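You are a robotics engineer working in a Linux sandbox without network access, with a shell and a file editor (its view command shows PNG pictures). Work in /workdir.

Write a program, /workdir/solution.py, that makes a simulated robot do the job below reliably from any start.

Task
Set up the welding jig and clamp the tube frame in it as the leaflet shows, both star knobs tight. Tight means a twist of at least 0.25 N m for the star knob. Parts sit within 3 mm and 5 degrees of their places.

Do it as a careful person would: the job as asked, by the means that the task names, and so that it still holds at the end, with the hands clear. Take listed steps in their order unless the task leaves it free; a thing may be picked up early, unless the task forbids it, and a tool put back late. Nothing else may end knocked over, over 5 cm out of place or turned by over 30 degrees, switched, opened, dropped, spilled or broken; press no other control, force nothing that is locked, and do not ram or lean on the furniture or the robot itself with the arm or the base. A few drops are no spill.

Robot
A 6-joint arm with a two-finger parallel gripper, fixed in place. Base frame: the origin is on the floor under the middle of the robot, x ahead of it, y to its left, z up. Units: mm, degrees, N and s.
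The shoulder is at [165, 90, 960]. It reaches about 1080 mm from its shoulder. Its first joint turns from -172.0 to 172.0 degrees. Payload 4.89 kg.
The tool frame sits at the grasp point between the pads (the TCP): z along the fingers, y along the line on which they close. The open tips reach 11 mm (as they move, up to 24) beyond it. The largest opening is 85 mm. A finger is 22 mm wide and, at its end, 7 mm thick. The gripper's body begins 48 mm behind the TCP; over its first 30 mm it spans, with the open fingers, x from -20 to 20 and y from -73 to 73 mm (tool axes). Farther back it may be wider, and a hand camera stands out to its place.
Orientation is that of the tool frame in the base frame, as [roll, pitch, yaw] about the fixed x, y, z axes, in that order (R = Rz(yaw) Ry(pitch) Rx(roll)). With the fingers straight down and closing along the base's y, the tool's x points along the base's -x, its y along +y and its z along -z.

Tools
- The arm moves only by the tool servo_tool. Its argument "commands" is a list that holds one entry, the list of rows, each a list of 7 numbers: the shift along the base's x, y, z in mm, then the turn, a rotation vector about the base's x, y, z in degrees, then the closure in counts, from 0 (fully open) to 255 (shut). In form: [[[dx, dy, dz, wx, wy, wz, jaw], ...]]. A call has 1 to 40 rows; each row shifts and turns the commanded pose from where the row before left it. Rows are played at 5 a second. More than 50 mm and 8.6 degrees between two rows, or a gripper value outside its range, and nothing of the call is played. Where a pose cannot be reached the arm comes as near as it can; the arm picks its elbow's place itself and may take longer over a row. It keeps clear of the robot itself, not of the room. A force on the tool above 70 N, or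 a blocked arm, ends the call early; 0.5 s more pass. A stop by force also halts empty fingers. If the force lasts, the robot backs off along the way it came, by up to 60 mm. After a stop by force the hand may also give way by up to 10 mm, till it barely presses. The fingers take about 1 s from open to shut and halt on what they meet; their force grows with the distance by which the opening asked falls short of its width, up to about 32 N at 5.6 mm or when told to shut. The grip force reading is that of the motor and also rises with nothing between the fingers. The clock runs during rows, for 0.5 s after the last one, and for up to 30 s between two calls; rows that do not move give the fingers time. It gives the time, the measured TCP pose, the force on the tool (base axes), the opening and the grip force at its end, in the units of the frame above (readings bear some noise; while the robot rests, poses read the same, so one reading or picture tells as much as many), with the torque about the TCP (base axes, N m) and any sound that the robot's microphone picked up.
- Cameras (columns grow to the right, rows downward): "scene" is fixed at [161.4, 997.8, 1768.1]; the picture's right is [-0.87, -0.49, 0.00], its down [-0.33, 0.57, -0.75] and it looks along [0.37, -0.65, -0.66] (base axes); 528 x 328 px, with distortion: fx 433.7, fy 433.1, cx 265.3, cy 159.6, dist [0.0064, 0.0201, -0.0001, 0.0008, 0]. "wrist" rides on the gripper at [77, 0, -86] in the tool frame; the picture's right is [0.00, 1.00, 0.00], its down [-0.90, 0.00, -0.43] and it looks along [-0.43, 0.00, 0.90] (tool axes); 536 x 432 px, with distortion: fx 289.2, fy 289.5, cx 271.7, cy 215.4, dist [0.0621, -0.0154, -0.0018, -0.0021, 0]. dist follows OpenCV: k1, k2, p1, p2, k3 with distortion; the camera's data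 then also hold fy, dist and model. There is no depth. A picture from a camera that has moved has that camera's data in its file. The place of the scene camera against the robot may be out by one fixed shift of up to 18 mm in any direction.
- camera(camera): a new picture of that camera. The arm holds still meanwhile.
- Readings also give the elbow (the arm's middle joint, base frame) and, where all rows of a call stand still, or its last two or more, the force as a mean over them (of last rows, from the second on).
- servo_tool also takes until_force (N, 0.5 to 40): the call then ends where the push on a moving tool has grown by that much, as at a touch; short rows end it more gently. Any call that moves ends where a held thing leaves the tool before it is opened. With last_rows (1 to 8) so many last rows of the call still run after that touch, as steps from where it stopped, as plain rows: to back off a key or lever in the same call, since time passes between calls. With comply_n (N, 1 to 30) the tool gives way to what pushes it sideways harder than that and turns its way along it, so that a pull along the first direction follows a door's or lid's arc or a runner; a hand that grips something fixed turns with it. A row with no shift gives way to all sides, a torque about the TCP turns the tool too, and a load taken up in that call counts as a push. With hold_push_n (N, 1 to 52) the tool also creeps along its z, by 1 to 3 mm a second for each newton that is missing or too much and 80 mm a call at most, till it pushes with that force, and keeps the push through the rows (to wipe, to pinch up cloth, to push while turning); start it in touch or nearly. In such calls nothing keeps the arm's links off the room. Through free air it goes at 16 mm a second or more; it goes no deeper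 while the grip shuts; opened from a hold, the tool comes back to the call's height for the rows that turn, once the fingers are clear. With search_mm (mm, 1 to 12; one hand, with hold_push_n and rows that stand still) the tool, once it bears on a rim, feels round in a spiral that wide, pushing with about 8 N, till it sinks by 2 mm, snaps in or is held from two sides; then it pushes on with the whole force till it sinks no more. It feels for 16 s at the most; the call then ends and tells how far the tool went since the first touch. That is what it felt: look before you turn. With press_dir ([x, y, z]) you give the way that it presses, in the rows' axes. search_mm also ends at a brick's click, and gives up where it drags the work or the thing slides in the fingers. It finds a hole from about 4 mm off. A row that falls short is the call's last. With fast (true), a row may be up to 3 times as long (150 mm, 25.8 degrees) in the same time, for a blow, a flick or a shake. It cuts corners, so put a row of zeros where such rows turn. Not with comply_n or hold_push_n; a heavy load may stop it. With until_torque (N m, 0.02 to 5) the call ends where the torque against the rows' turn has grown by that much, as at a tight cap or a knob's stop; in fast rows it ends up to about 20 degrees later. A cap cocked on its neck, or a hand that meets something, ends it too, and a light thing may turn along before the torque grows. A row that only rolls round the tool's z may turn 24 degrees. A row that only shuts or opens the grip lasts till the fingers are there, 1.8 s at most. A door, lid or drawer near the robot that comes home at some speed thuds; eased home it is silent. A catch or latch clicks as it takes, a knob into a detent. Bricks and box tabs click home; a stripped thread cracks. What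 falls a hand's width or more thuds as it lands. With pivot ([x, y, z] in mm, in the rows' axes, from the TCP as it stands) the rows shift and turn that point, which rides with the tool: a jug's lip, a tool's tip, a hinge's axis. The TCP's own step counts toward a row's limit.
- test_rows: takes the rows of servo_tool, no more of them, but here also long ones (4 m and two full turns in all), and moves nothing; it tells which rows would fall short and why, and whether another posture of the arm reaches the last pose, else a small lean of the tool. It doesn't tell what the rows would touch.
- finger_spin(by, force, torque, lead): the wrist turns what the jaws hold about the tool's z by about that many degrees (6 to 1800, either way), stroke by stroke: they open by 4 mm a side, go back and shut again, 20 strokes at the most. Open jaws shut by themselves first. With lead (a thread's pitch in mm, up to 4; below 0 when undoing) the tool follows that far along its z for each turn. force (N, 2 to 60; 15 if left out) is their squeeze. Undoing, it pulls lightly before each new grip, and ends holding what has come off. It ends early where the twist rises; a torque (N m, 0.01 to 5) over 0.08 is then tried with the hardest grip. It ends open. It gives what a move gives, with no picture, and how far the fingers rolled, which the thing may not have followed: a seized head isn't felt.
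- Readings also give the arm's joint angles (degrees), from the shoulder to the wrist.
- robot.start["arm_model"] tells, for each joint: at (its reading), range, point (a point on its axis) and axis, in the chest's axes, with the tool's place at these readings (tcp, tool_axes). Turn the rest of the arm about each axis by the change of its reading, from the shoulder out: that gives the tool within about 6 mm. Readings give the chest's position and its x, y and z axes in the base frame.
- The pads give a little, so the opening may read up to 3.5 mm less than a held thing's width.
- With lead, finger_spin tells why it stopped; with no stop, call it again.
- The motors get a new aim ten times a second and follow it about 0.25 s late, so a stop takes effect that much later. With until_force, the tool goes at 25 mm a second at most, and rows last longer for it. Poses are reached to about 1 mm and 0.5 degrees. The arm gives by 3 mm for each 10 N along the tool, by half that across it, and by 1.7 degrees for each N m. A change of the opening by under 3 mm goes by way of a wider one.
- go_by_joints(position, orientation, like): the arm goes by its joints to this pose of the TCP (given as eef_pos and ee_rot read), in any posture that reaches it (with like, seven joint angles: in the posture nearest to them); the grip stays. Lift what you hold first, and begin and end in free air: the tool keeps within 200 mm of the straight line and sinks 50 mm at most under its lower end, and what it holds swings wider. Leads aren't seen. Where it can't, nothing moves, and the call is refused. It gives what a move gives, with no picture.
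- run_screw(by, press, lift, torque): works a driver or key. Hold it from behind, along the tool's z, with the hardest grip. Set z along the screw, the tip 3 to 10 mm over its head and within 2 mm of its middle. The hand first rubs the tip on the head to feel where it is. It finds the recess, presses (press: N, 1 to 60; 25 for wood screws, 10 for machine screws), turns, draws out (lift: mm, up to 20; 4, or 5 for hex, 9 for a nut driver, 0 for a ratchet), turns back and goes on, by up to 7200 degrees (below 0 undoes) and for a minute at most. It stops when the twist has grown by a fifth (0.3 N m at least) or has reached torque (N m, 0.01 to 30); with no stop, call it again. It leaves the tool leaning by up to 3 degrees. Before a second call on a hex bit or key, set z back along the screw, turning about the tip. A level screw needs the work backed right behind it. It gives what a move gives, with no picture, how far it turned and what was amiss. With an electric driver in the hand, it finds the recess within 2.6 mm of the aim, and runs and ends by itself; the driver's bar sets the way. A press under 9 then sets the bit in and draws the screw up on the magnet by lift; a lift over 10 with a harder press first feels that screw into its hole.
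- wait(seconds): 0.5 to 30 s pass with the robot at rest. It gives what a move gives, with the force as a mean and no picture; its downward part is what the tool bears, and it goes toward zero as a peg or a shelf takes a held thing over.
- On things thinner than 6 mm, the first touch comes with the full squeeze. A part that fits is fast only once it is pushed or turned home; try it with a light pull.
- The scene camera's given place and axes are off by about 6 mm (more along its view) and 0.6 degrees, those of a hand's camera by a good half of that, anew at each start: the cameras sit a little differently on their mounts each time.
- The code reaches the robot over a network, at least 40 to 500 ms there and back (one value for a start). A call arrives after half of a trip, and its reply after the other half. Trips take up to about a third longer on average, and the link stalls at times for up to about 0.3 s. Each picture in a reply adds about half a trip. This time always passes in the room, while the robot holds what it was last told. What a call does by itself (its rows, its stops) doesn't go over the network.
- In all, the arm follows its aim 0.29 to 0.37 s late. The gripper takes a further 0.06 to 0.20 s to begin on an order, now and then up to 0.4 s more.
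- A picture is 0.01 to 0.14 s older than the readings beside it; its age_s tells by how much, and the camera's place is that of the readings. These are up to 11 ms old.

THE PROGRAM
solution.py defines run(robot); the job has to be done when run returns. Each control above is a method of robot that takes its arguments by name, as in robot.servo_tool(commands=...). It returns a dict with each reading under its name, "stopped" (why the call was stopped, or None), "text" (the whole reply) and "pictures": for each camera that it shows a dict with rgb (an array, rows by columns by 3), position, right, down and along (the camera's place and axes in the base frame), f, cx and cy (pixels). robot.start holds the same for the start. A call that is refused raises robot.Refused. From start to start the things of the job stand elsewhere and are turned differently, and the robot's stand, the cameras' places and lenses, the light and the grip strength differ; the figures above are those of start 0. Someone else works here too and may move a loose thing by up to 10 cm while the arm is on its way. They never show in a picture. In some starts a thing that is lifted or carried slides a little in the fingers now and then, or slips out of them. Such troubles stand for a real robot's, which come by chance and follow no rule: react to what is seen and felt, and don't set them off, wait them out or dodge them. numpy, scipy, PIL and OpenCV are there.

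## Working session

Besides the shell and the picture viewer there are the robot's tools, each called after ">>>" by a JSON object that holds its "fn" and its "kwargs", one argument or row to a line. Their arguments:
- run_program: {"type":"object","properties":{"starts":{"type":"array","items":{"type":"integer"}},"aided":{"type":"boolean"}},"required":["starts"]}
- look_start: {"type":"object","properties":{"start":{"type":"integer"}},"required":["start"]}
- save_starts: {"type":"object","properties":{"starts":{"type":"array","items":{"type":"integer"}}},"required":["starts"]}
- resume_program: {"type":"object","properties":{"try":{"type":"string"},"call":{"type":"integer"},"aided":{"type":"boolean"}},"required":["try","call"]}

Start 0 reads:
time: 0.0
eef_pos: [522.2, -331.3, 1072.8]
ee_rot: [-180.0, 0.0, 180.0]
force: [0.0, 0.2, -0.7]
moment: [0.02, 0.02, -0.01]
opening: 85.2
grip_force: 0.0
joint angles: [-49.3, 8.9, 0.0, 90.6, 99.5, 90.0, -49.3]
elbow: [108.1, -46.1, 1379.1]
chest position: [0.0, 0.1, 959.9]
chest axes: [[1.0, 0.0, 0.0], [0.0, 1.0, 0.0], [0.0, 0.0, 1.0]]
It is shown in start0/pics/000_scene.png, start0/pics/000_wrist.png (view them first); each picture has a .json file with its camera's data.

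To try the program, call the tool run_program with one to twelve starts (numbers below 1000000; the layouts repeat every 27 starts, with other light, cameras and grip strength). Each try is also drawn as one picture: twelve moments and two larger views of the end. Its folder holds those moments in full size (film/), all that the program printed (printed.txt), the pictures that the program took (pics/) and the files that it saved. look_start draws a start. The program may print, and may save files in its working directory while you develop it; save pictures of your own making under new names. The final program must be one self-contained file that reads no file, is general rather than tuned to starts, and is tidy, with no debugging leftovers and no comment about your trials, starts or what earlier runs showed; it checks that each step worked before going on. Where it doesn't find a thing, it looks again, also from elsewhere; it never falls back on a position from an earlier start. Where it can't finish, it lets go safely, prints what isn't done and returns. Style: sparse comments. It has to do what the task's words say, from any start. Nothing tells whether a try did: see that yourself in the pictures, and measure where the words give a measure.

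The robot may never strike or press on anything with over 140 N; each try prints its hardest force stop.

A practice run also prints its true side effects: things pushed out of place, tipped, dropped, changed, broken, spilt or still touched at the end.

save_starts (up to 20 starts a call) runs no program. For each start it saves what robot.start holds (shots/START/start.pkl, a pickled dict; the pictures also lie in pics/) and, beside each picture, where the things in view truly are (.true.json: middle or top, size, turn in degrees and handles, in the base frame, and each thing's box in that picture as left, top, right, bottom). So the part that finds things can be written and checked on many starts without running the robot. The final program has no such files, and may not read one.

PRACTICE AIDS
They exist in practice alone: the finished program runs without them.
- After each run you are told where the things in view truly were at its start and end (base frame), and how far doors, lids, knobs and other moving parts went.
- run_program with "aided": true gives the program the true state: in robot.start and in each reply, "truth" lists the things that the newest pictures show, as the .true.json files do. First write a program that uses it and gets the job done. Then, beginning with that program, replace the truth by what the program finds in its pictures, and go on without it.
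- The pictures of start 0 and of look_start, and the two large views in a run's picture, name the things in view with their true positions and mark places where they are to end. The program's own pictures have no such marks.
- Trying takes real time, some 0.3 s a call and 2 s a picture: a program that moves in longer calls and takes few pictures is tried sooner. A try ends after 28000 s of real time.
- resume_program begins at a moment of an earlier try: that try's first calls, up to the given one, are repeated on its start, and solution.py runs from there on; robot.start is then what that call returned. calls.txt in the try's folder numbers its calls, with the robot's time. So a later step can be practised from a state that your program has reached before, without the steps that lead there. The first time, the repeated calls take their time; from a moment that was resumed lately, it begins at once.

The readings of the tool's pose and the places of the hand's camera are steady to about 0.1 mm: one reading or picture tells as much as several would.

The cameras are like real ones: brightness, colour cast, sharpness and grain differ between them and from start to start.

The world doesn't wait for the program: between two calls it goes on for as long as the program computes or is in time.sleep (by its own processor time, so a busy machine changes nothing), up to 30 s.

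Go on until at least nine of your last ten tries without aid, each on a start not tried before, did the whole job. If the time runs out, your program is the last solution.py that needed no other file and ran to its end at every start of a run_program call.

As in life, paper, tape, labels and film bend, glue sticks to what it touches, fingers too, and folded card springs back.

```bash
cd /workdir; ls -laR . | head -50; cat start0/pics/*.json
```

```text
.:
total 16
drwxr-xr-x  4 agent agent 4096 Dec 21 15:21 .
drwxr-xr-x 22 root  root  4096 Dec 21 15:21 ..
drwxr-xr-x  2 agent agent 4096 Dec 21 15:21 pics
drwxr-xr-x  3 agent agent 4096 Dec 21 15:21 start0

./pics:
total 8
drwxr-xr-x 2 agent agent 4096 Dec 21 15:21 .
drwxr-xr-x 4 agent agent 4096 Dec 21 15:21 ..

./start0:
total 12
drwxr-xr-x 3 agent agent 4096 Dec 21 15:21 .
drwxr-xr-x 4 agent agent 4096 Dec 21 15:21 ..
drwxr-xr-x 2 agent agent 4096 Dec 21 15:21 pics

./start0/pics:
total 540
drwxr-xr-x 2 agent agent   4096 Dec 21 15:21 .
drwxr-xr-x 3 agent agent   4096 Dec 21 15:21 ..
-rw-r--r-- 1 agent agent    273 Jan  1  1970 000_scene.json
-rw-r--r-- 1 agent agent 261565 Jan  1  1970 000_scene.png
-rw-r--r-- 1 agent agent    271 Jan  1  1970 000_wrist.json
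-rw-r--r-- 1 agent agent 273750 Jan  1  1970 000_wrist.png
{"position": [161.4, 997.8, 1768.1], "right": [-0.8693, -0.4943, 0.0], "down": [-0.3259, 0.573, -0.752], "along": [0.3717, -0.6537, -0.6592], "f": 433.7, "cx": 265.3, "cy": 159.6, "fy": 433.1, "dist": [0.0064, 0.0201, -0.0001, 0.0008, 0], "model": "radial", "age_s": 0.049}{"position": [445.8, -331.7, 1159.3], "right": [-0.0011, 1.0, -0.0], "down": [0.9025, 0.001, 0.4308], "along": [0.4308, 0.0005, -0.9025], "f": 289.2, "cx": 271.7, "cy": 215.4, "fy": 289.5, "dist": [0.0621, -0.0154, -0.0018, -0.0021, 0], "model": "radial", "age_s": 0.019}
```

View /workdir/start0/pics/000_scene.png

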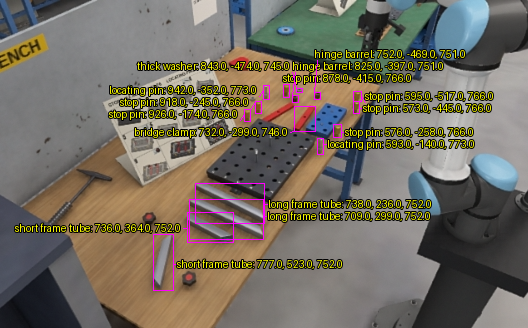

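View /workdir/start0/pics/000_wrist.png

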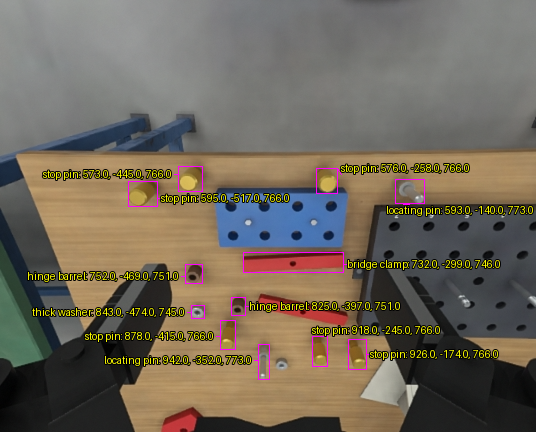

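>>> {"fn": "save_starts", "kwargs": {
  "starts": [0,1,2,3,4,5,6,7,8,9,10,11,12,13,14,15,16,17,18,19]
}}

```text
shots/0: start.pkl, pics/000_scene.true.json, pics/000_wrist.true.json
shots/1: start.pkl, pics/000_scene.true.json, pics/000_wrist.true.json
shots/2: start.pkl, pics/000_scene.true.json, pics/000_wrist.true.json
shots/3: start.pkl, pics/000_scene.true.json, pics/000_wrist.true.json
shots/4: start.pkl, pics/000_scene.true.json, pics/000_wrist.true.json
shots/5: start.pkl, pics/000_scene.true.json, pics/000_wrist.true.json
shots/6: start.pkl, pics/000_scene.true.json, pics/000_wrist.true.json
shots/7: start.pkl, pics/000_scene.true.json, pics/000_wrist.true.json
shots/8: start.pkl, pics/000_scene.true.json, pics/000_wrist.true.json
shots/9: start.pkl, pics/000_scene.true.json, pics/000_wrist.true.json
shots/10: start.pkl, pics/000_scene.true.json, pics/000_wrist.true.json
shots/11: start.pkl, pics/000_scene.true.json, pics/000_wrist.true.json
shots/12: start.pkl, pics/000_scene.true.json, pics/000_wrist.true.json
shots/13: start.pkl, pics/000_scene.true.json, pics/000_wrist.true.json
shots/14: start.pkl, pics/000_scene.true.json, pics/000_wrist.true.json
shots/15: start.pkl, pics/000_scene.true.json, pics/000_wrist.true.json
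shots/16: start.pkl, pics/000_scene.true.json, pics/000_wrist.true.json
shots/17: start.pkl, pics/000_scene.true.json, pics/000_wrist.true.json
shots/18: start.pkl, pics/000_scene.true.json, pics/000_wrist.true.json
shots/19: start.pkl, pics/000_scene.true.json, pics/000_wrist.true.json
```

>>> {"fn": "look_start", "kwargs": {
  "start": 1
}}

```text
time: 0.0
eef_pos: [275.8, -338.3, 1025.8]
ee_rot: [-180.0, 0.0, -180.0]
force: [0.3, 0.3, 0.7]
moment: [-0.02, 0.01, 0.02]
opening: 85.4
grip_force: 0.0
joint angles: [-77.0, -13.5, 0.0, 119.1, 105.6, 90.0, -77.0]
elbow: [43.8, 94.5, 1373.6]
chest position: [-0.1, -0.1, 959.8]
chest axes: [[1.0, 0.0, 0.0], [0.0, 1.0, 0.0], [0.0, 0.0, 1.0]]
pictures: runs/002_start1/pics/000_scene.png, runs/002_start1/pics/000_wrist.png
```

```bash
cd /workdir; ls -R shots/0 runs; cat shots/0/pics/000_scene.true.json; echo; cat shots/0/pics/000_wrist.true.json; python3 -c "
import pickle
d=pickle.load(open('shots/0/start.pkl','rb'))
for k,v in d.items():
    if k!='pictures': print(k,':',v)
for k,v in d['pictures'].items(): print(k,{a:(b if a!='rgb' else b.shape) for a,b in v.items()})
"; nproc; free -g; python3 -V; pip list 2>/dev/null
```

```text
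runs:
002_start1

runs/002_start1:
pics

runs/002_start1/pics:
000_scene.json
000_scene.png
000_wrist.json
000_wrist.png

shots/0:
pics
start.pkl

shots/0/pics:
000_scene.json
000_scene.png
000_scene.true.json
000_wrist.json
000_wrist.png
000_wrist.true.json
{"time_s": 0.0, "things": [{"name": "stop pin", "centre": [918.0, -245.0, 766.0], "size": [25.0, 25.0, 52.0], "yaw": -56.0, "tilt": 0, "foot_top_z": [740.0, 792.0], "box": [255, 101, 261, 113]}, {"name": "stop pin", "centre": [576.0, -258.0, 766.0], "size": [25.0, 25.0, 52.0], "yaw": 142.0, "tilt": 0, "foot_top_z": [740.0, 792.0], "box": [333, 124, 341, 137]}, {"name": "stop pin", "centre": [595.0, -517.0, 766.0], "size": [25.0, 25.0, 52.0], "yaw": -72.0, "tilt": 0, "foot_top_z": [740.0, 792.0], "box": [353, 91, 361, 101]}, {"name": "stop pin", "centre": [926.0, -174.0, 766.0], "size": [25.0, 25.0, 52.0], "yaw": 36.0, "tilt": 0, "foot_top_z": [740.0, 792.0], "box": [244, 109, 250, 121]}, {"name": "stop pin", "centre": [878.0, -415.0, 766.0], "size": [25.0, 25.0, 52.0], "yaw": 169.0, "tilt": 0, "foot_top_z": [740.0, 792.0], "box": [283, 84, 289, 97]}, {"name": "stop pin", "centre": [573.0, -445.0, 766.0], "size": [25.0, 25.0, 52.0], "yaw": -100.0, "tilt": 0, "foot_top_z": [740.0, 792.0], "box": [353, 101, 359, 113]}, {"name": "long frame tube", "centre": [738.0, 236.0, 752.0], "size": [274.0, 25.0, 25.0], "yaw": -3.0, "tilt": 0, "foot_top_z": [740.0, 765.0], "box": [195, 183, 264, 223]}, {"name": "short frame tube", "centre": [736.0, 364.0, 752.0], "size": [174.0, 25.0, 25.0], "yaw": 178.0, "tilt": 0, "foot_top_z": [740.0, 765.0], "box": [187, 212, 233, 242]}, {"name": "locating pin", "centre": [593.0, -140.0, 773.0], "size": [22.0, 22.0, 66.0], "yaw": 41.0, "tilt": 0, "foot_top_z": [740.0, 806.0], "box": [317, 138, 323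, 154]}, {"name": "hinge barrel", "centre": [825.0, -397.0, 751.0], "size": [23.0, 23.0, 22.0], "yaw": 34.0, "tilt": 0, "foot_top_z": [740.0, 762.0], "box": [292, 95, 298, 102]}, {"name": "bridge clamp", "centre": [732.0, -299.0, 746.0], "size": [25.0, 170.0, 12.0], "yaw": 3.0, "tilt": 0, "foot_top_z": [740.0, 752.0], "box": [294, 106, 315, 131]}, {"name": "thick washer", "centre": [843.0, -474.0, 745.0], "size": [24.0, 24.0, 10.0], "yaw": 114.0, "tilt": 0, "foot_top_z": [740.0, 750.0], "box": [296, 88, 302, 92]}, {"name": "long frame tube", "centre": [709.0, 299.0, 752.0], "size": [274.0, 25.0, 25.0], "yaw": 0.0, "tilt": 0, "foot_top_z": [740.0, 765.0], "box": [189, 199, 263, 239]}, {"name": "short frame tube", "centre": [777.0, 523.0, 752.0], "size": [174.0, 25.0, 25.0], "yaw": 119.0, "tilt": 0, "foot_top_z": [740.0, 765.0], "box": [153, 234, 173, 290]}, {"name": "locating pin", "centre": [942.0, -352.0, 773.0], "size": [22.0, 22.0, 66.0], "yaw": 96.0, "tilt": 0, "foot_top_z": [740.0, 806.0], "box": [263, 85, 269, 99]}, {"name": "hinge barrel", "centre": [752.0, -469.0, 751.0], "size": [23.0, 23.0, 22.0], "yaw": -152.0, "tilt": 0, "foot_top_z": [740.0, 762.0], "box": [314, 92, 320, 99]}]}
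{"time_s": 0.0, "things": [{"name": "stop pin", "centre": [918.0, -245.0, 766.0], "size": [25.0, 25.0, 52.0], "yaw": -56.0, "tilt": 0, "foot_top_z": [740.0, 792.0], "box": [312, 336, 327, 366]}, {"name": "stop pin", "centre": [576.0, -258.0, 766.0], "size": [25.0, 25.0, 52.0], "yaw": 142.0, "tilt": 0, "foot_top_z": [740.0, 792.0], "box": [316, 168, 337, 193]}, {"name": "stop pin", "centre": [595.0, -517.0, 766.0], "size": [25.0, 25.0, 52.0], "yaw": -72.0, "tilt": 0, "foot_top_z": [740.0, 792.0], "box": [128, 181, 157, 206]}, {"name": "stop pin", "centre": [926.0, -174.0, 766.0], "size": [25.0, 25.0, 52.0], "yaw": 36.0, "tilt": 0, "foot_top_z": [740.0, 792.0], "box": [348, 339, 366, 369]}, {"name": "stop pin", "centre": [878.0, -415.0, 766.0], "size": [25.0, 25.0, 52.0], "yaw": 169.0, "tilt": 0, "foot_top_z": [740.0, 792.0], "box": [220, 320, 235, 349]}, {"name": "stop pin", "centre": [573.0, -445.0, 766.0], "size": [25.0, 25.0, 52.0], "yaw": -100.0, "tilt": 0, "foot_top_z": [740.0, 792.0], "box": [178, 166, 202, 191]}, {"name": "long frame tube", "centre": [738.0, 236.0, 752.0], "size": [274.0, 25.0, 25.0], "yaw": -3.0, "tilt": 0, "foot_top_z": [740.0, 765.0]}, {"name": "short frame tube", "centre": [736.0, 364.0, 752.0], "size": [174.0, 25.0, 25.0], "yaw": 178.0, "tilt": 0, "foot_top_z": [740.0, 765.0]}, {"name": "locating pin", "centre": [593.0, -140.0, 773.0], "size": [22.0, 22.0, 66.0], "yaw": 41.0, "tilt": 0, "foot_top_z": [740.0, 806.0], "box": [395, 179, 424, 203]}, {"name": "hinge barrel", "centre": [825.0, -397.0, 751.0], "size": [23.0, 23.0, 22.0], "yaw": 34.0, "tilt": 0, "foot_top_z": [740.0, 762.0], "box": [231, 297, 245, 315]}, {"name": "bridge clamp", "centre": [732.0, -299.0, 746.0], "size": [25.0, 170.0, 12.0], "yaw": 3.0, "tilt": 0, "foot_top_z": [740.0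, 752.0], "box": [243, 252, 343, 272]}, {"name": "thick washer", "centre": [843.0, -474.0, 745.0], "size": [24.0, 24.0, 10.0], "yaw": 114.0, "tilt": 0, "foot_top_z": [740.0, 750.0], "box": [191, 305, 204, 318]}, {"name": "long frame tube", "centre": [709.0, 299.0, 752.0], "size": [274.0, 25.0, 25.0], "yaw": 0.0, "tilt": 0, "foot_top_z": [740.0, 765.0]}, {"name": "short frame tube", "centre": [777.0, 523.0, 752.0], "size": [174.0, 25.0, 25.0], "yaw": 119.0, "tilt": 0, "foot_top_z": [740.0, 765.0]}, {"name": "locating pin", "centre": [942.0, -352.0, 773.0], "size": [22.0, 22.0, 66.0], "yaw": 96.0, "tilt": 0, "foot_top_z": [740.0, 806.0], "box": [258, 344, 269, 379]}, {"name": "hinge barrel", "centre": [752.0, -469.0, 751.0], "size": [23.0, 23.0, 22.0], "yaw": -152.0, "tilt": 0, "foot_top_z": [740.0, 762.0], "box": [185, 264, 202, 283]}]}stopped : None
text : time: 0.0
eef_pos: [522.2, -331.3, 1072.8]
ee_rot: [-180.0, 0.0, 180.0]
force: [0.0, 0.2, -0.7]
moment: [0.02, 0.02, -0.01]
opening: 85.2
grip_force: 0.0
joint angles: [-49.3, 8.9, 0.0, 90.6, 99.5, 90.0, -49.3]
elbow: [108.1, -46.1, 1379.1]
chest position: [0.0, 0.1, 959.9]
chest axes: [[1.0, 0.0, 0.0], [0.0, 1.0, 0.0], [0.0, 0.0, 1.0]]
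time : 0.0
eef_pos : [522.2, -331.3, 1072.8]
ee_rot : [-180.0, 0.0, 180.0]
force : [0.0, 0.2, -0.7]
moment : [0.02, 0.02, -0.01]
opening : 85.2
grip_force : 0.0
joint angles : [-49.3, 8.9, 0.0, 90.6, 99.5, 90.0, -49.3]
elbow : [108.1, -46.1, 1379.1]
chest position : [0.0, 0.1, 959.9]
chest axes : [[1.0, 0.0, 0.0], [0.0, 1.0, 0.0], [0.0, 0.0, 1.0]]
arm_model : {'at': [-49.25, 8.95, 0.0, 90.58, 99.53, 90.0, -49.25], 'range': [[-170.0, 170.0], [-95.0, 112.0], [0.0, 0.0], [2.0, 164.0], [-66.0, 273.0], [-170.0, 170.0], [-175.0, 175.0]], 'point': [[60.0, 0.0, 0.0], [164.5, 90.1, 0.0], [164.5, 90.1, 0.0], [108.4, -45.5, 419.8], [360.8, -338.4, 354.9], [457.0, -255.5, 354.9], [522.3, -331.2, 254.9]], 'axis': [[0.0, 0.0, 1.0], [0.7576, 0.6527, 0.0], [0.0, 0.0, 0.0], [0.7576, 0.6527, 0.0], [-0.7576, -0.6527, 0.0], [-0.6527, 0.7576, 0.0], [0.0, 0.0, -1.0]], 'slides': [False, False, False, False, False, False, False], 'tcp': [522.3, -331.3, 112.9], 'tool_axes': [[-1.0, 0.0, 0.0], [0.0, 1.0, 0.0], [0.0, 0.0, -1.0]]}
scene {'position': array([ 161.4,  997.8, 1768.1]), 'right': array([-0.8693, -0.4943,  0.    ]), 'down': array([-0.3259,  0.573 , -0.752 ]), 'along': array([ 0.3717, -0.6537, -0.6592]), 'f': 433.7, 'cx': 265.3, 'cy': 159.6, 'fy': 433.1, 'dist': array([ 0.0064,  0.0201, -0.0001,  0.0008,  0.    ]), 'model': 'radial', 'age_s': 0.049, 'rgb': (328, 528, 3)}
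wrist {'position': array([ 445.8, -331.7, 1159.3]), 'right': array([-0.0011,  1.    , -0.    ]), 'down': array([0.9025, 0.001 , 0.4308]), 'along': array([ 4.308e-01,  5.000e-04, -9.025e-01]), 'f': 289.2, 'cx': 271.7, 'cy': 215.4, 'fy': 289.5, 'dist': array([ 0.0621, -0.0154, -0.0018, -0.0021,  0.    ]), 'model': 'radial', 'age_s': 0.019, 'rgb': (432, 536, 3)}
2
               total        used        free      shared  buff/cache   available
Mem:               3           0           3           0           0           3
Swap:              0           0           0
Python 3.13.15
```

View /workdir/runs/002_start1/pics/000_scene.png

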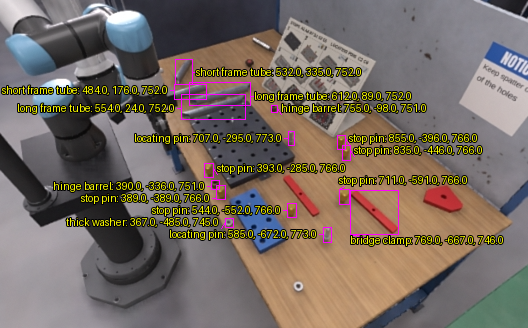

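View /workdir/runs/002_start1/pics/000_wrist.png

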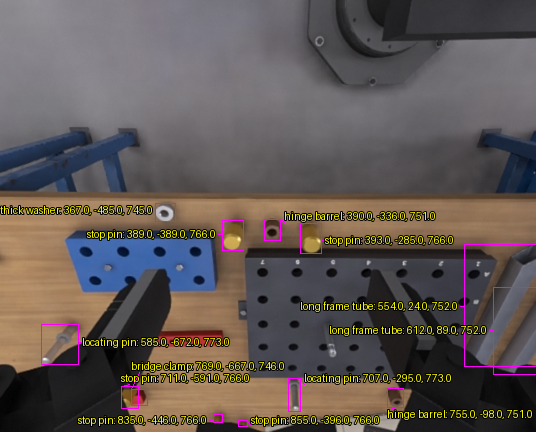

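```bash
cd /workdir; mkdir -p tmp; python3 -c "
import cv2,numpy as np
for n,rng in enumerate([range(0,9),range(9,18)]):
    ims=[cv2.imread(f'shots/{i}/pics/000_scene.png') for i in rng]
    ims=[cv2.resize(i,(600,373)) for i in ims]
    cv2.imwrite(f'tmp/sheet{n}.png',np.vstack([np.hstack(ims[r*3:r*3+3]) for r in range(3)]))
"
for i in $(seq 0 19); do python3 -c "
import pickle,json
d=pickle.load(open('shots/$i/start.pkl','rb'))
s=d['pictures']['scene'];w=d['pictures']['wrist']
print($i,d['eef_pos'],d['ee_rot'],d['chest position'],s['position'],s['rgb'].shape,s['f'],w['rgb'].shape,w['f'],w['dist'])
"; done
```

```text
0 [522.2, -331.3, 1072.8] [-180.0, 0.0, 180.0] [0.0, 0.1, 959.9] [ 161.4  997.8 1768.1] (328, 528, 3) 433.7 (432, 536, 3) 289.2 [ 0.0621 -0.0154 -0.0018 -0.0021  0.    ]
1 [275.8, -338.3, 1025.8] [-180.0, 0.0, -180.0] [-0.1, -0.1, 959.8] [ 192.1 -986.  1606. ] (328, 528, 3) 333.5 (432, 536, 3) 289.2 [ 0.0621 -0.0154 -0.0018 -0.0021  0.    ]
2 [606.4, 187.9, 1082.5] [180.0, 0.0, 180.0] [-0.1, -0.1, 960.0] [ 154.  -942.4 1766.2] (328, 528, 3) 447.6 (432, 536, 3) 289.2 [ 0.0621 -0.0154 -0.0018 -0.0021  0.    ]
3 [423.7, -338.0, 1053.6] [180.0, 0.0, 180.0] [-0.0, 0.0, 960.0] [ 351.9 -632.  1742.3] (328, 528, 3) 321.8 (432, 536, 3) 289.2 [ 0.0621 -0.0154 -0.0018 -0.0021  0.    ]
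4 [416.5, 251.6, 1055.7] [-180.0, 0.0, -180.0] [0.0, 0.0, 959.9] [ 213.9 -376.7 1639.6] (328, 528, 3) 328.2 (432, 536, 3) 289.2 [ 0.0621 -0.0154 -0.0018 -0.0021  0.    ]
5 [617.6, -52.3, 1069.4] [-180.0, 0.0, 180.0] [0.1, -0.0, 960.0] [ 433.5 -768.7 1582.3] (328, 528, 3) 318.5 (432, 536, 3) 289.2 [ 0.0621 -0.0154 -0.0018 -0.0021  0.    ]
6 [637.8, -94.2, 1047.1] [-180.0, 0.0, -180.0] [0.0, 0.2, 960.0] [-266.1 -499.7 1459.7] (328, 528, 3) 347.0 (432, 536, 3) 289.2 [ 0.0621 -0.0154 -0.0018 -0.0021  0.    ]
7 [638.8, -10.5, 1090.7] [180.0, 0.0, -180.0] [-0.1, -0.2, 960.0] [-585.1  775.1 1815.3] (328, 528, 3) 419.3 (432, 536, 3) 289.2 [ 0.0621 -0.0154 -0.0018 -0.0021  0.    ]
8 [493.9, -201.0, 1033.2] [180.0, 0.0, -180.0] [-0.0, -0.0, 960.0] [ 314.8 -718.9 1662.5] (328, 528, 3) 348.1 (432, 536, 3) 289.2 [ 0.0621 -0.0154 -0.0018 -0.0021  0.    ]
9 [621.2, -132.8, 1024.1] [180.0, 0.0, 180.0] [-0.0, -0.2, 960.0] [ 415.1 -813.5 1677.9] (328, 528, 3) 326.3 (432, 536, 3) 289.2 [ 0.0621 -0.0154 -0.0018 -0.0021  0.    ]
10 [465.2, 240.0, 1060.1] [-180.0, 0.0, 180.0] [-0.0, -0.1, 960.1] [ 279.8 -817.2 1563.6] (328, 528, 3) 387.9 (432, 536, 3) 289.2 [ 0.0621 -0.0154 -0.0018 -0.0021  0.    ]
11 [497.3, -52.9, 1041.4] [180.0, 0.0, 180.0] [-0.1, -0.1, 960.1] [ 388.5 -781.6 1578.5] (328, 528, 3) 349.6 (432, 536, 3) 289.2 [ 0.0621 -0.0154 -0.0018 -0.0021  0.    ]
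12 [552.0, 96.3, 1071.8] [-180.0, 0.0, 180.0] [0.1, 0.0, 960.1] [ 231.8 -643.3 1981.3] (328, 528, 3) 447.6 (432, 536, 3) 289.2 [ 0.0621 -0.0154 -0.0018 -0.0021  0.    ]
13 [440.0, -347.8, 1082.9] [-180.0, 0.0, 180.0] [-0.0, 0.0, 959.9] [ 560.8 -942.7 1428.5] (328, 528, 3) 349.7 (432, 536, 3) 289.2 [ 0.0621 -0.0154 -0.0018 -0.0021  0.    ]
14 [551.9, -150.5, 1082.8] [-180.0, 0.0, -180.0] [0.1, 0.0, 960.1] [  59.8 1090.4 1660.9] (328, 528, 3) 432.9 (432, 536, 3) 289.2 [ 0.0621 -0.0154 -0.0018 -0.0021  0.    ]
15 [558.4, 48.1, 1037.1] [-180.0, 0.0, 180.0] [0.0, -0.0, 960.0] [-740.5  554.1 1866.5] (328, 528, 3) 436.0 (432, 536, 3) 289.2 [ 0.0621 -0.0154 -0.0018 -0.0021  0.    ]
16 [635.6, -76.4, 1075.7] [180.0, 0.0, 180.0] [-0.1, 0.1, 960.3] [ 155.1  523.7 1798.5] (328, 528, 3) 361.1 (432, 536, 3) 289.2 [ 0.0621 -0.0154 -0.0018 -0.0021  0.    ]
17 [522.4, 202.8, 1023.3] [180.0, 0.0, 180.0] [0.1, -0.2, 960.0] [ 391.2 -533.4 1746.9] (328, 528, 3) 301.6 (432, 536, 3) 289.2 [ 0.0621 -0.0154 -0.0018 -0.0021  0.    ]
18 [610.7, -132.7, 1022.6] [180.0, 0.0, 180.0] [0.1, 0.0, 960.1] [-314.4 -726.4 1590.9] (328, 528, 3) 447.6 (432, 536, 3) 289.2 [ 0.0621 -0.0154 -0.0018 -0.0021  0.    ]
19 [577.1, 123.0, 1024.6] [180.0, 0.0, 179.9] [0.1, 0.0, 959.9] [ 416.7 -711.6 1689.5] (328, 528, 3) 335.0 (432, 536, 3) 289.2 [ 0.0621 -0.0154 -0.0018 -0.0021  0.    ]
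```

View /workdir/tmp/sheet0.png

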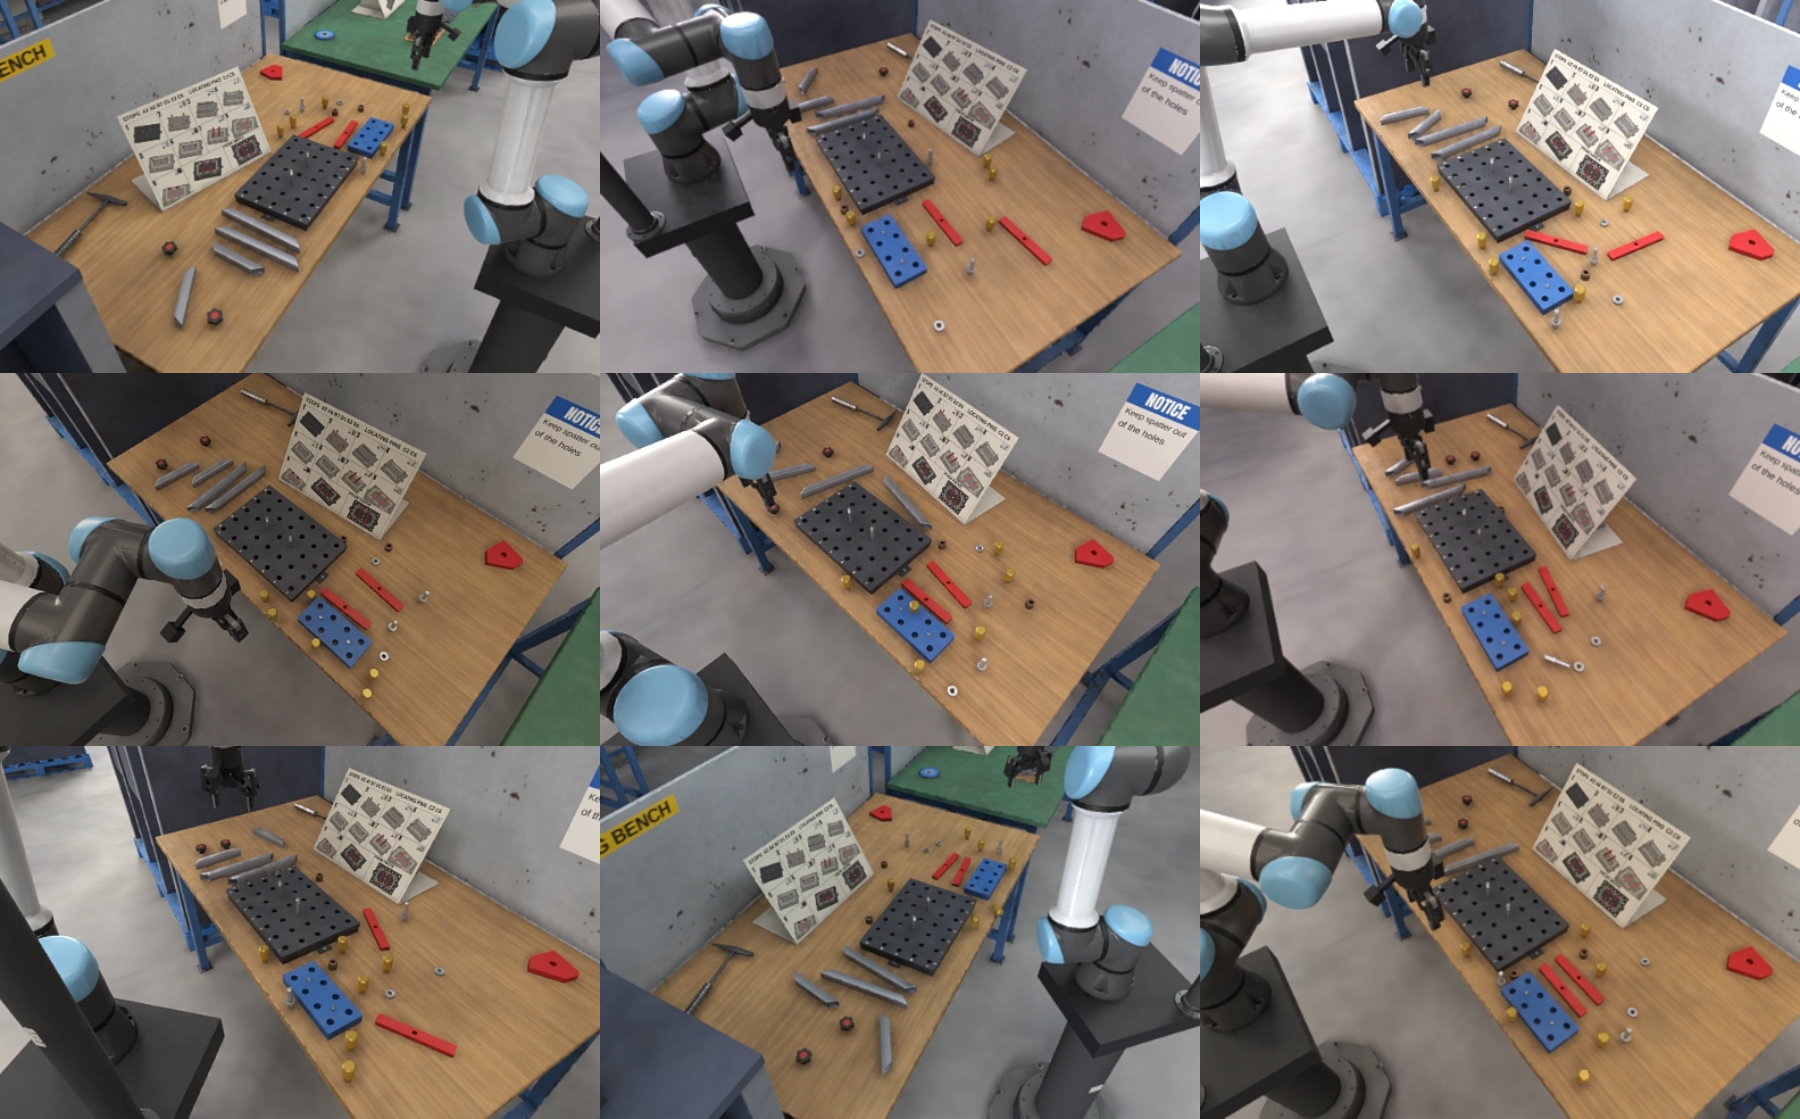

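View /workdir/tmp/sheet1.png

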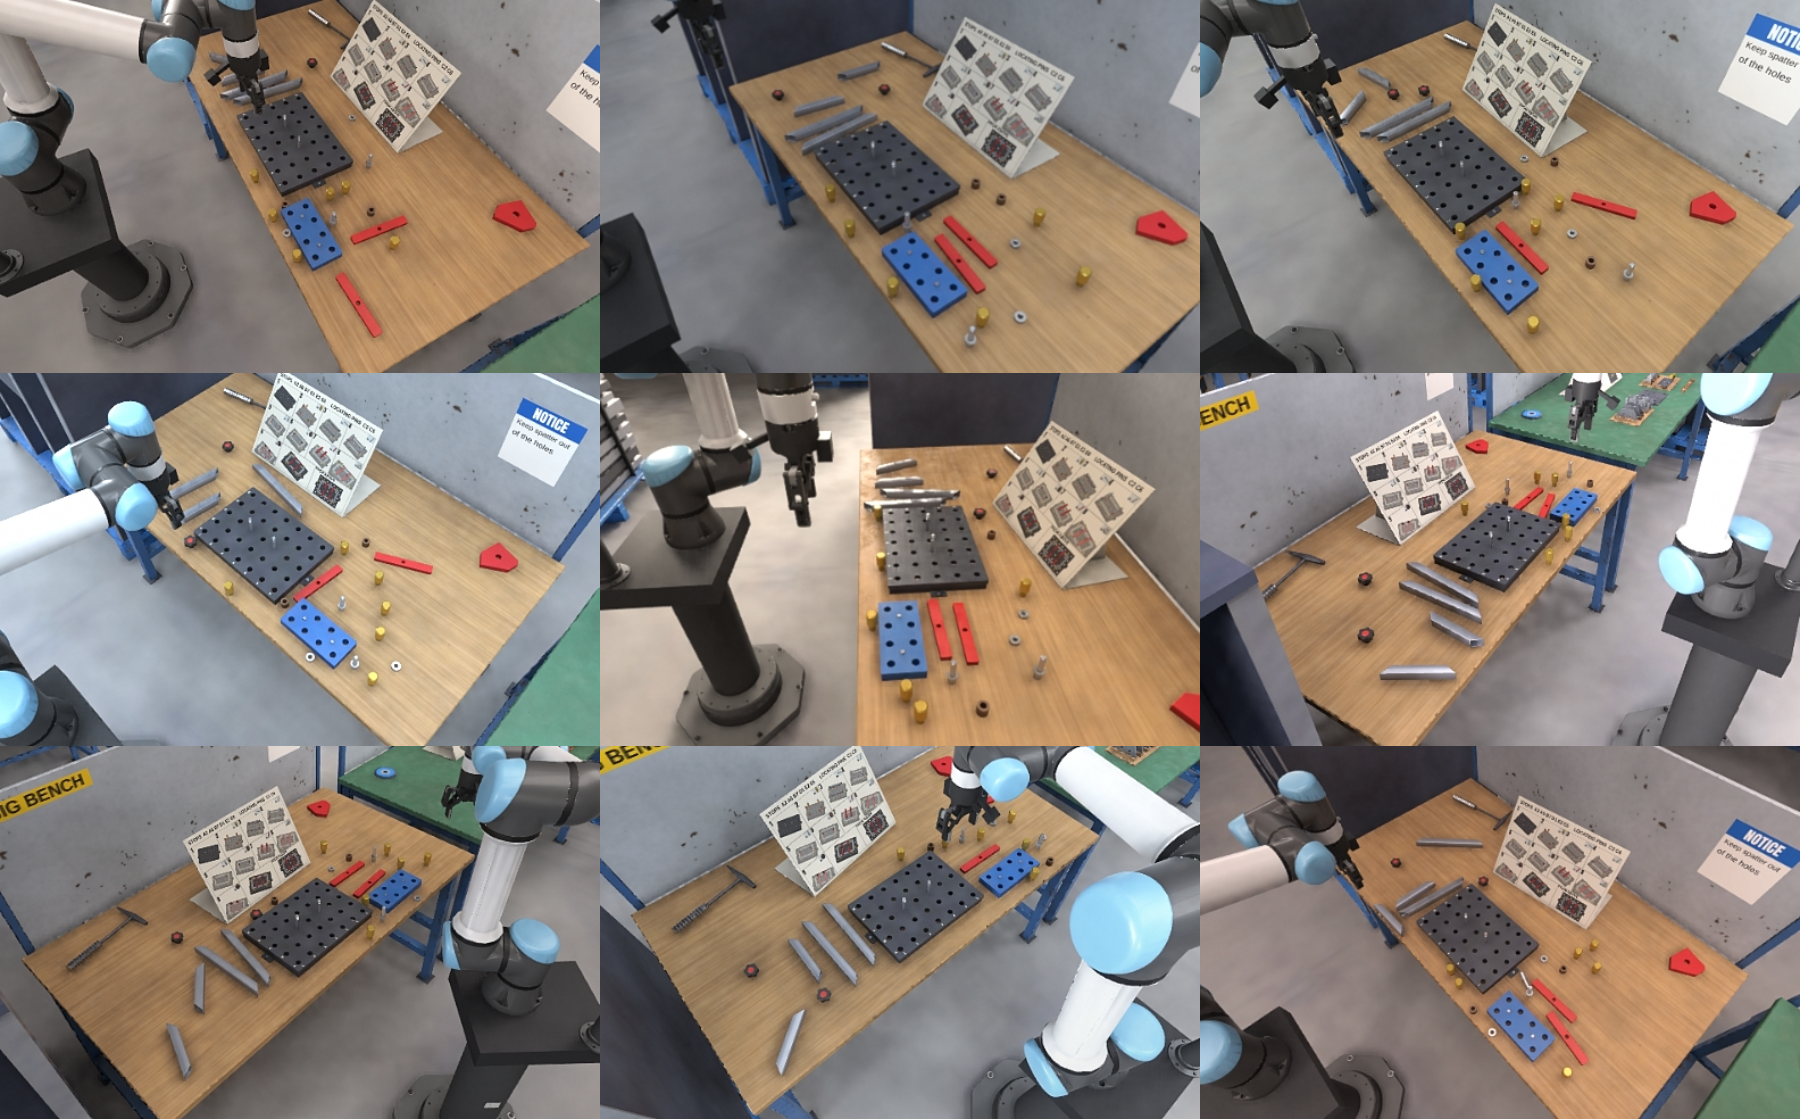

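>>> {"fn": "save_starts", "kwargs": {
  "starts": [20,21,22,23,24,25,26,27,28,29,30,31,32,33,34,35,36,37,38,39]
}}

```text
shots/20: start.pkl, pics/000_scene.true.json, pics/000_wrist.true.json
shots/21: start.pkl, pics/000_scene.true.json, pics/000_wrist.true.json
shots/22: start.pkl, pics/000_scene.true.json, pics/000_wrist.true.json
shots/23: start.pkl, pics/000_scene.true.json, pics/000_wrist.true.json
shots/24: start.pkl, pics/000_scene.true.json, pics/000_wrist.true.json
shots/25: start.pkl, pics/000_scene.true.json, pics/000_wrist.true.json
shots/26: start.pkl, pics/000_scene.true.json, pics/000_wrist.true.json
shots/27: start.pkl, pics/000_scene.true.json, pics/000_wrist.true.json
shots/28: start.pkl, pics/000_scene.true.json, pics/000_wrist.true.json
shots/29: start.pkl, pics/000_scene.true.json, pics/000_wrist.true.json
shots/30: start.pkl, pics/000_scene.true.json, pics/000_wrist.true.json
shots/31: start.pkl, pics/000_scene.true.json, pics/000_wrist.true.json
shots/32: start.pkl, pics/000_scene.true.json, pics/000_wrist.true.json
shots/33: start.pkl, pics/000_scene.true.json, pics/000_wrist.true.json
shots/34: start.pkl, pics/000_scene.true.json, pics/000_wrist.true.json
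shots/35: start.pkl, pics/000_scene.true.json, pics/000_wrist.true.json
shots/36: start.pkl, pics/000_scene.true.json, pics/000_wrist.true.json
shots/37: start.pkl, pics/000_scene.true.json, pics/000_wrist.true.json
shots/38: start.pkl, pics/000_scene.true.json, pics/000_wrist.true.json
shots/39: start.pkl, pics/000_scene.true.json, pics/000_wrist.true.json
```

```bash
cd /workdir; python3 -c "
import json
for i in [0,1,5,7,17]:
    d=json.load(open(f'shots/{i}/pics/000_scene.true.json'))
    print(i)
    for t in sorted(d['things'],key=lambda t:t['name']): print('  ',t['name'],t['centre'],t['size'],t['yaw'],t['tilt'],t['foot_top_z'],[k for k in t if k not in ('name','centre','size','yaw','tilt','foot_top_z','box')])
"
cat > solution.py <<'E'
import numpy as np, pickle, cv2
from scipy.spatial.transform import Rotation as Ro
def run(robot):
    st={'r':robot.start}
    print(robot.start.get('truth'))
    def pose():
        r=st['r']; return np.array(r['eef_pos']),Ro.from_euler('xyz',r['ee_rot'],degrees=True)
    def go(p,R,jaw=0):
        p0,R0=pose()
        d=np.array(p)-p0; w=(R*R0.inv()).as_rotvec(degrees=True)
        n=int(max(np.linalg.norm(d)/45,np.linalg.norm(w)/8,1))+1
        rows=[list(d/n)+list(w/n)+[jaw]]*n+[[0]*6+[jaw]]*2
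        st['r']=robot.servo_tool(commands=[rows]); print(st['r']['text'], list(st['r']['pictures']))
    def tool(yaw,tilt=0):
        return Ro.from_euler('z',yaw,degrees=True)*Ro.from_euler('y',-tilt,degrees=True)*Ro.from_euler('xyz',[180,0,180],degrees=True)
    def snap(n):
        r=robot.camera(camera='wrist'); pickle.dump(r,open(f'{n}.pkl','wb'))
    go([700,0,1100],tool(0,20)); snap('a')
    go([800,0,1050],tool(0,35)); snap('b')
    go([850,0,1000],tool(0,35)); snap('c')
    go([700,0,1000],tool(0,-25)); snap('d')
E
```

```text
0
   bridge clamp [732.0, -299.0, 746.0] [25.0, 170.0, 12.0] 3.0 0 [740.0, 752.0] []
   hinge barrel [825.0, -397.0, 751.0] [23.0, 23.0, 22.0] 34.0 0 [740.0, 762.0] []
   hinge barrel [752.0, -469.0, 751.0] [23.0, 23.0, 22.0] -152.0 0 [740.0, 762.0] []
   locating pin [593.0, -140.0, 773.0] [22.0, 22.0, 66.0] 41.0 0 [740.0, 806.0] []
   locating pin [942.0, -352.0, 773.0] [22.0, 22.0, 66.0] 96.0 0 [740.0, 806.0] []
   long frame tube [738.0, 236.0, 752.0] [274.0, 25.0, 25.0] -3.0 0 [740.0, 765.0] []
   long frame tube [709.0, 299.0, 752.0] [274.0, 25.0, 25.0] 0.0 0 [740.0, 765.0] []
   short frame tube [736.0, 364.0, 752.0] [174.0, 25.0, 25.0] 178.0 0 [740.0, 765.0] []
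   short frame tube [777.0, 523.0, 752.0] [174.0, 25.0, 25.0] 119.0 0 [740.0, 765.0] []
   stop pin [918.0, -245.0, 766.0] [25.0, 25.0, 52.0] -56.0 0 [740.0, 792.0] []
   stop pin [576.0, -258.0, 766.0] [25.0, 25.0, 52.0] 142.0 0 [740.0, 792.0] []
   stop pin [595.0, -517.0, 766.0] [25.0, 25.0, 52.0] -72.0 0 [740.0, 792.0] []
   stop pin [926.0, -174.0, 766.0] [25.0, 25.0, 52.0] 36.0 0 [740.0, 792.0] []
   stop pin [878.0, -415.0, 766.0] [25.0, 25.0, 52.0] 169.0 0 [740.0, 792.0] []
   stop pin [573.0, -445.0, 766.0] [25.0, 25.0, 52.0] -100.0 0 [740.0, 792.0] []
   thick washer [843.0, -474.0, 745.0] [24.0, 24.0, 10.0] 114.0 0 [740.0, 750.0] []
1
   bridge clamp [769.0, -667.0, 746.0] [25.0, 170.0, 12.0] -175.0 0 [740.0, 752.0] []
   hinge barrel [390.0, -336.0, 751.0] [23.0, 23.0, 22.0] 118.0 0 [740.0, 762.0] []
   hinge barrel [755.0, -98.0, 751.0] [23.0, 23.0, 22.0] 22.0 0 [740.0, 762.0] []
   locating pin [707.0, -295.0, 773.0] [22.0, 22.0, 66.0] -134.0 0 [740.0, 806.0] []
   locating pin [585.0, -672.0, 773.0] [22.0, 22.0, 66.0] 105.0 0 [740.0, 806.0] []
   long frame tube [554.0, 24.0, 752.0] [274.0, 25.0, 25.0] -3.0 0 [740.0, 765.0] []
   long frame tube [612.0, 89.0, 752.0] [274.0, 25.0, 25.0] -6.0 0 [740.0, 765.0] []
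   short frame tube [484.0, 176.0, 752.0] [174.0, 25.0, 25.0] 179.0 0 [740.0, 765.0] []
   short frame tube [532.0, 335.0, 752.0] [174.0, 25.0, 25.0] -131.0 0 [740.0, 765.0] []
   stop pin [389.0, -389.0, 766.0] [25.0, 25.0, 52.0] -140.0 0 [740.0, 792.0] []
   stop pin [835.0, -446.0, 766.0] [25.0, 25.0, 52.0] -25.0 0 [740.0, 792.0] []
   stop pin [711.0, -591.0, 766.0] [25.0, 25.0, 52.0] 150.0 0 [740.0, 792.0] []
   stop pin [544.0, -552.0, 766.0] [25.0, 25.0, 52.0] -51.0 0 [740.0, 792.0] []
   stop pin [855.0, -396.0, 766.0] [25.0, 25.0, 52.0] 31.0 0 [740.0, 792.0] []
   stop pin [393.0, -285.0, 766.0] [25.0, 25.0, 52.0] -71.0 0 [740.0, 792.0] []
   thick washer [367.0, -485.0, 745.0] [24.0, 24.0, 10.0] -32.0 0 [740.0, 750.0] []
5
   bridge clamp [852.0, -342.0, 746.0] [25.0, 170.0, 12.0] -13.0 0 [740.0, 752.0] []
   hinge barrel [889.0, 12.0, 751.0] [23.0, 23.0, 22.0] -22.0 0 [740.0, 762.0] []
   hinge barrel [583.0, -219.0, 751.0] [23.0, 23.0, 22.0] 43.0 0 [740.0, 762.0] []
   locating pin [948.0, -430.0, 773.0] [22.0, 22.0, 66.0] -80.0 0 [740.0, 806.0] []
   locating pin [739.0, -520.0, 750.0] [22.0, 22.0, 66.0] 51.0 97 [730.0, 769.0] []
   long frame tube [706.0, 174.0, 752.0] [274.0, 25.0, 25.0] 1.0 0 [740.0, 765.0] []
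   long frame tube [837.0, 242.0, 752.0] [274.0, 25.0, 25.0] -8.0 0 [740.0, 765.0] []
   short frame tube [715.0, 322.0, 752.0] [174.0, 25.0, 25.0] 172.0 0 [740.0, 765.0] []
   short frame tube [696.0, 421.0, 752.0] [174.0, 25.0, 25.0] 25.0 0 [740.0, 765.0] []
   stop pin [593.0, -524.0, 766.0] [25.0, 25.0, 52.0] 113.0 0 [740.0, 792.0] []
   stop pin [731.0, -254.0, 766.0] [25.0, 25.0, 52.0] 9.0 0 [740.0, 792.0] []
   stop pin [737.0, -312.0, 766.0] [25.0, 25.0, 52.0] -49.0 0 [740.0, 792.0] []
   stop pin [568.0, -33.0, 766.0] [25.0, 25.0, 52.0] 22.0 0 [740.0, 792.0] []
   stop pin [656.0, -573.0, 766.0] [25.0, 25.0, 52.0] 77.0 0 [740.0, 792.0] []
   stop pin [708.0, -382.0, 766.0] [25.0, 25.0, 52.0] 35.0 0 [740.0, 792.0] []
   thick washer [777.0, -557.0, 745.0] [24.0, 24.0, 10.0] -176.0 0 [740.0, 750.0] []
7
   bridge clamp [682.0, 151.0, 746.0] [25.0, 170.0, 12.0] 51.0 0 [740.0, 752.0] []
   hinge barrel [802.0, 412.0, 751.0] [23.0, 23.0, 22.0] 19.0 0 [740.0, 762.0] []
   hinge barrel [530.0, 542.0, 751.0] [23.0, 23.0, 22.0] 151.0 0 [740.0, 762.0] []
   locating pin [897.0, 291.0, 773.0] [22.0, 22.0, 66.0] -166.0 0 [740.0, 806.0] []
   locating pin [747.0, -30.0, 773.0] [22.0, 22.0, 66.0] 16.0 0 [740.0, 806.0] []
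   long frame tube [316.0, 576.0, 752.0] [274.0, 25.0, 25.0] -144.0 0 [740.0, 765.0] []
   long frame tube [263.0, 626.0, 752.0] [274.0, 25.0, 25.0] 48.0 0 [740.0, 765.0] []
   short frame tube [74.0, 619.0, 752.0] [174.0, 25.0, 25.0] -14.0 0 [740.0, 765.0] []
   short frame tube [295.0, 765.0, 752.0] [174.0, 25.0, 25.0] -146.0 0 [740.0, 765.0] []
   stop pin [785.0, 31.0, 766.0] [25.0, 25.0, 52.0] -151.0 0 [740.0, 792.0] []
   stop pin [453.0, 122.0, 752.0] [25.0, 25.0, 52.0] 93.0 90 [738.0, 767.0] []
   stop pin [878.0, 46.0, 766.0] [25.0, 25.0, 52.0] 16.0 0 [740.0, 792.0] []
   stop pin [397.0, 227.0, 766.0] [25.0, 25.0, 52.0] 169.0 0 [740.0, 792.0] []
   stop pin [639.0, -27.0, 766.0] [25.0, 25.0, 52.0] 91.0 0 [740.0, 792.0] []
   stop pin [660.0, 429.0, 766.0] [25.0, 25.0, 52.0] 63.0 0 [740.0, 792.0] []
   thick washer [878.0, 168.0, 745.0] [24.0, 24.0, 10.0] 112.0 0 [740.0, 750.0] []
17
   bridge clamp [721.0, -486.0, 746.0] [25.0, 170.0, 12.0] -10.0 0 [740.0, 752.0] []
   hinge barrel [573.0, -241.0, 751.0] [23.0, 23.0, 22.0] -14.0 0 [740.0, 762.0] []
   hinge barrel [873.0, -336.0, 751.0] [23.0, 23.0, 22.0] -1.0 0 [740.0, 762.0] []
   locating pin [754.0, -283.0, 750.0] [22.0, 22.0, 66.0] -9.0 97 [730.0, 769.0] []
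   locating pin [732.0, -320.0, 773.0] [22.0, 22.0, 66.0] 34.0 0 [740.0, 806.0] []
   long frame tube [740.0, 177.0, 752.0] [274.0, 25.0, 25.0] -5.0 0 [740.0, 765.0] []
   long frame tube [955.0, 359.0, 752.0] [274.0, 25.0, 25.0] 135.0 0 [740.0, 765.0] []
   short frame tube [695.0, 237.0, 752.0] [174.0, 25.0, 25.0] -180.0 0 [740.0, 765.0] []
   short frame tube [570.0, 207.0, 752.0] [174.0, 25.0, 25.0] 91.0 0 [740.0, 765.0] []
   stop pin [600.0, -100.0, 766.0] [25.0, 25.0, 52.0] -124.0 0 [740.0, 792.0] []
   stop pin [1004.0, -350.0, 766.0] [25.0, 25.0, 52.0] 77.0 0 [740.0, 792.0] []
   stop pin [590.0, -155.0, 766.0] [25.0, 25.0, 52.0] 119.0 0 [740.0, 792.0] []
   stop pin [642.0, -550.0, 766.0] [25.0, 25.0, 52.0] 29.0 0 [740.0, 792.0] []
   stop pin [945.0, -407.0, 766.0] [25.0, 25.0, 52.0] -131.0 0 [740.0, 792.0] []
   stop pin [942.0, -333.0, 766.0] [25.0, 25.0, 52.0] -10.0 0 [740.0, 792.0] []
   thick washer [570.0, -330.0, 745.0] [24.0, 24.0, 10.0] 84.0 0 [740.0, 750.0] []
```

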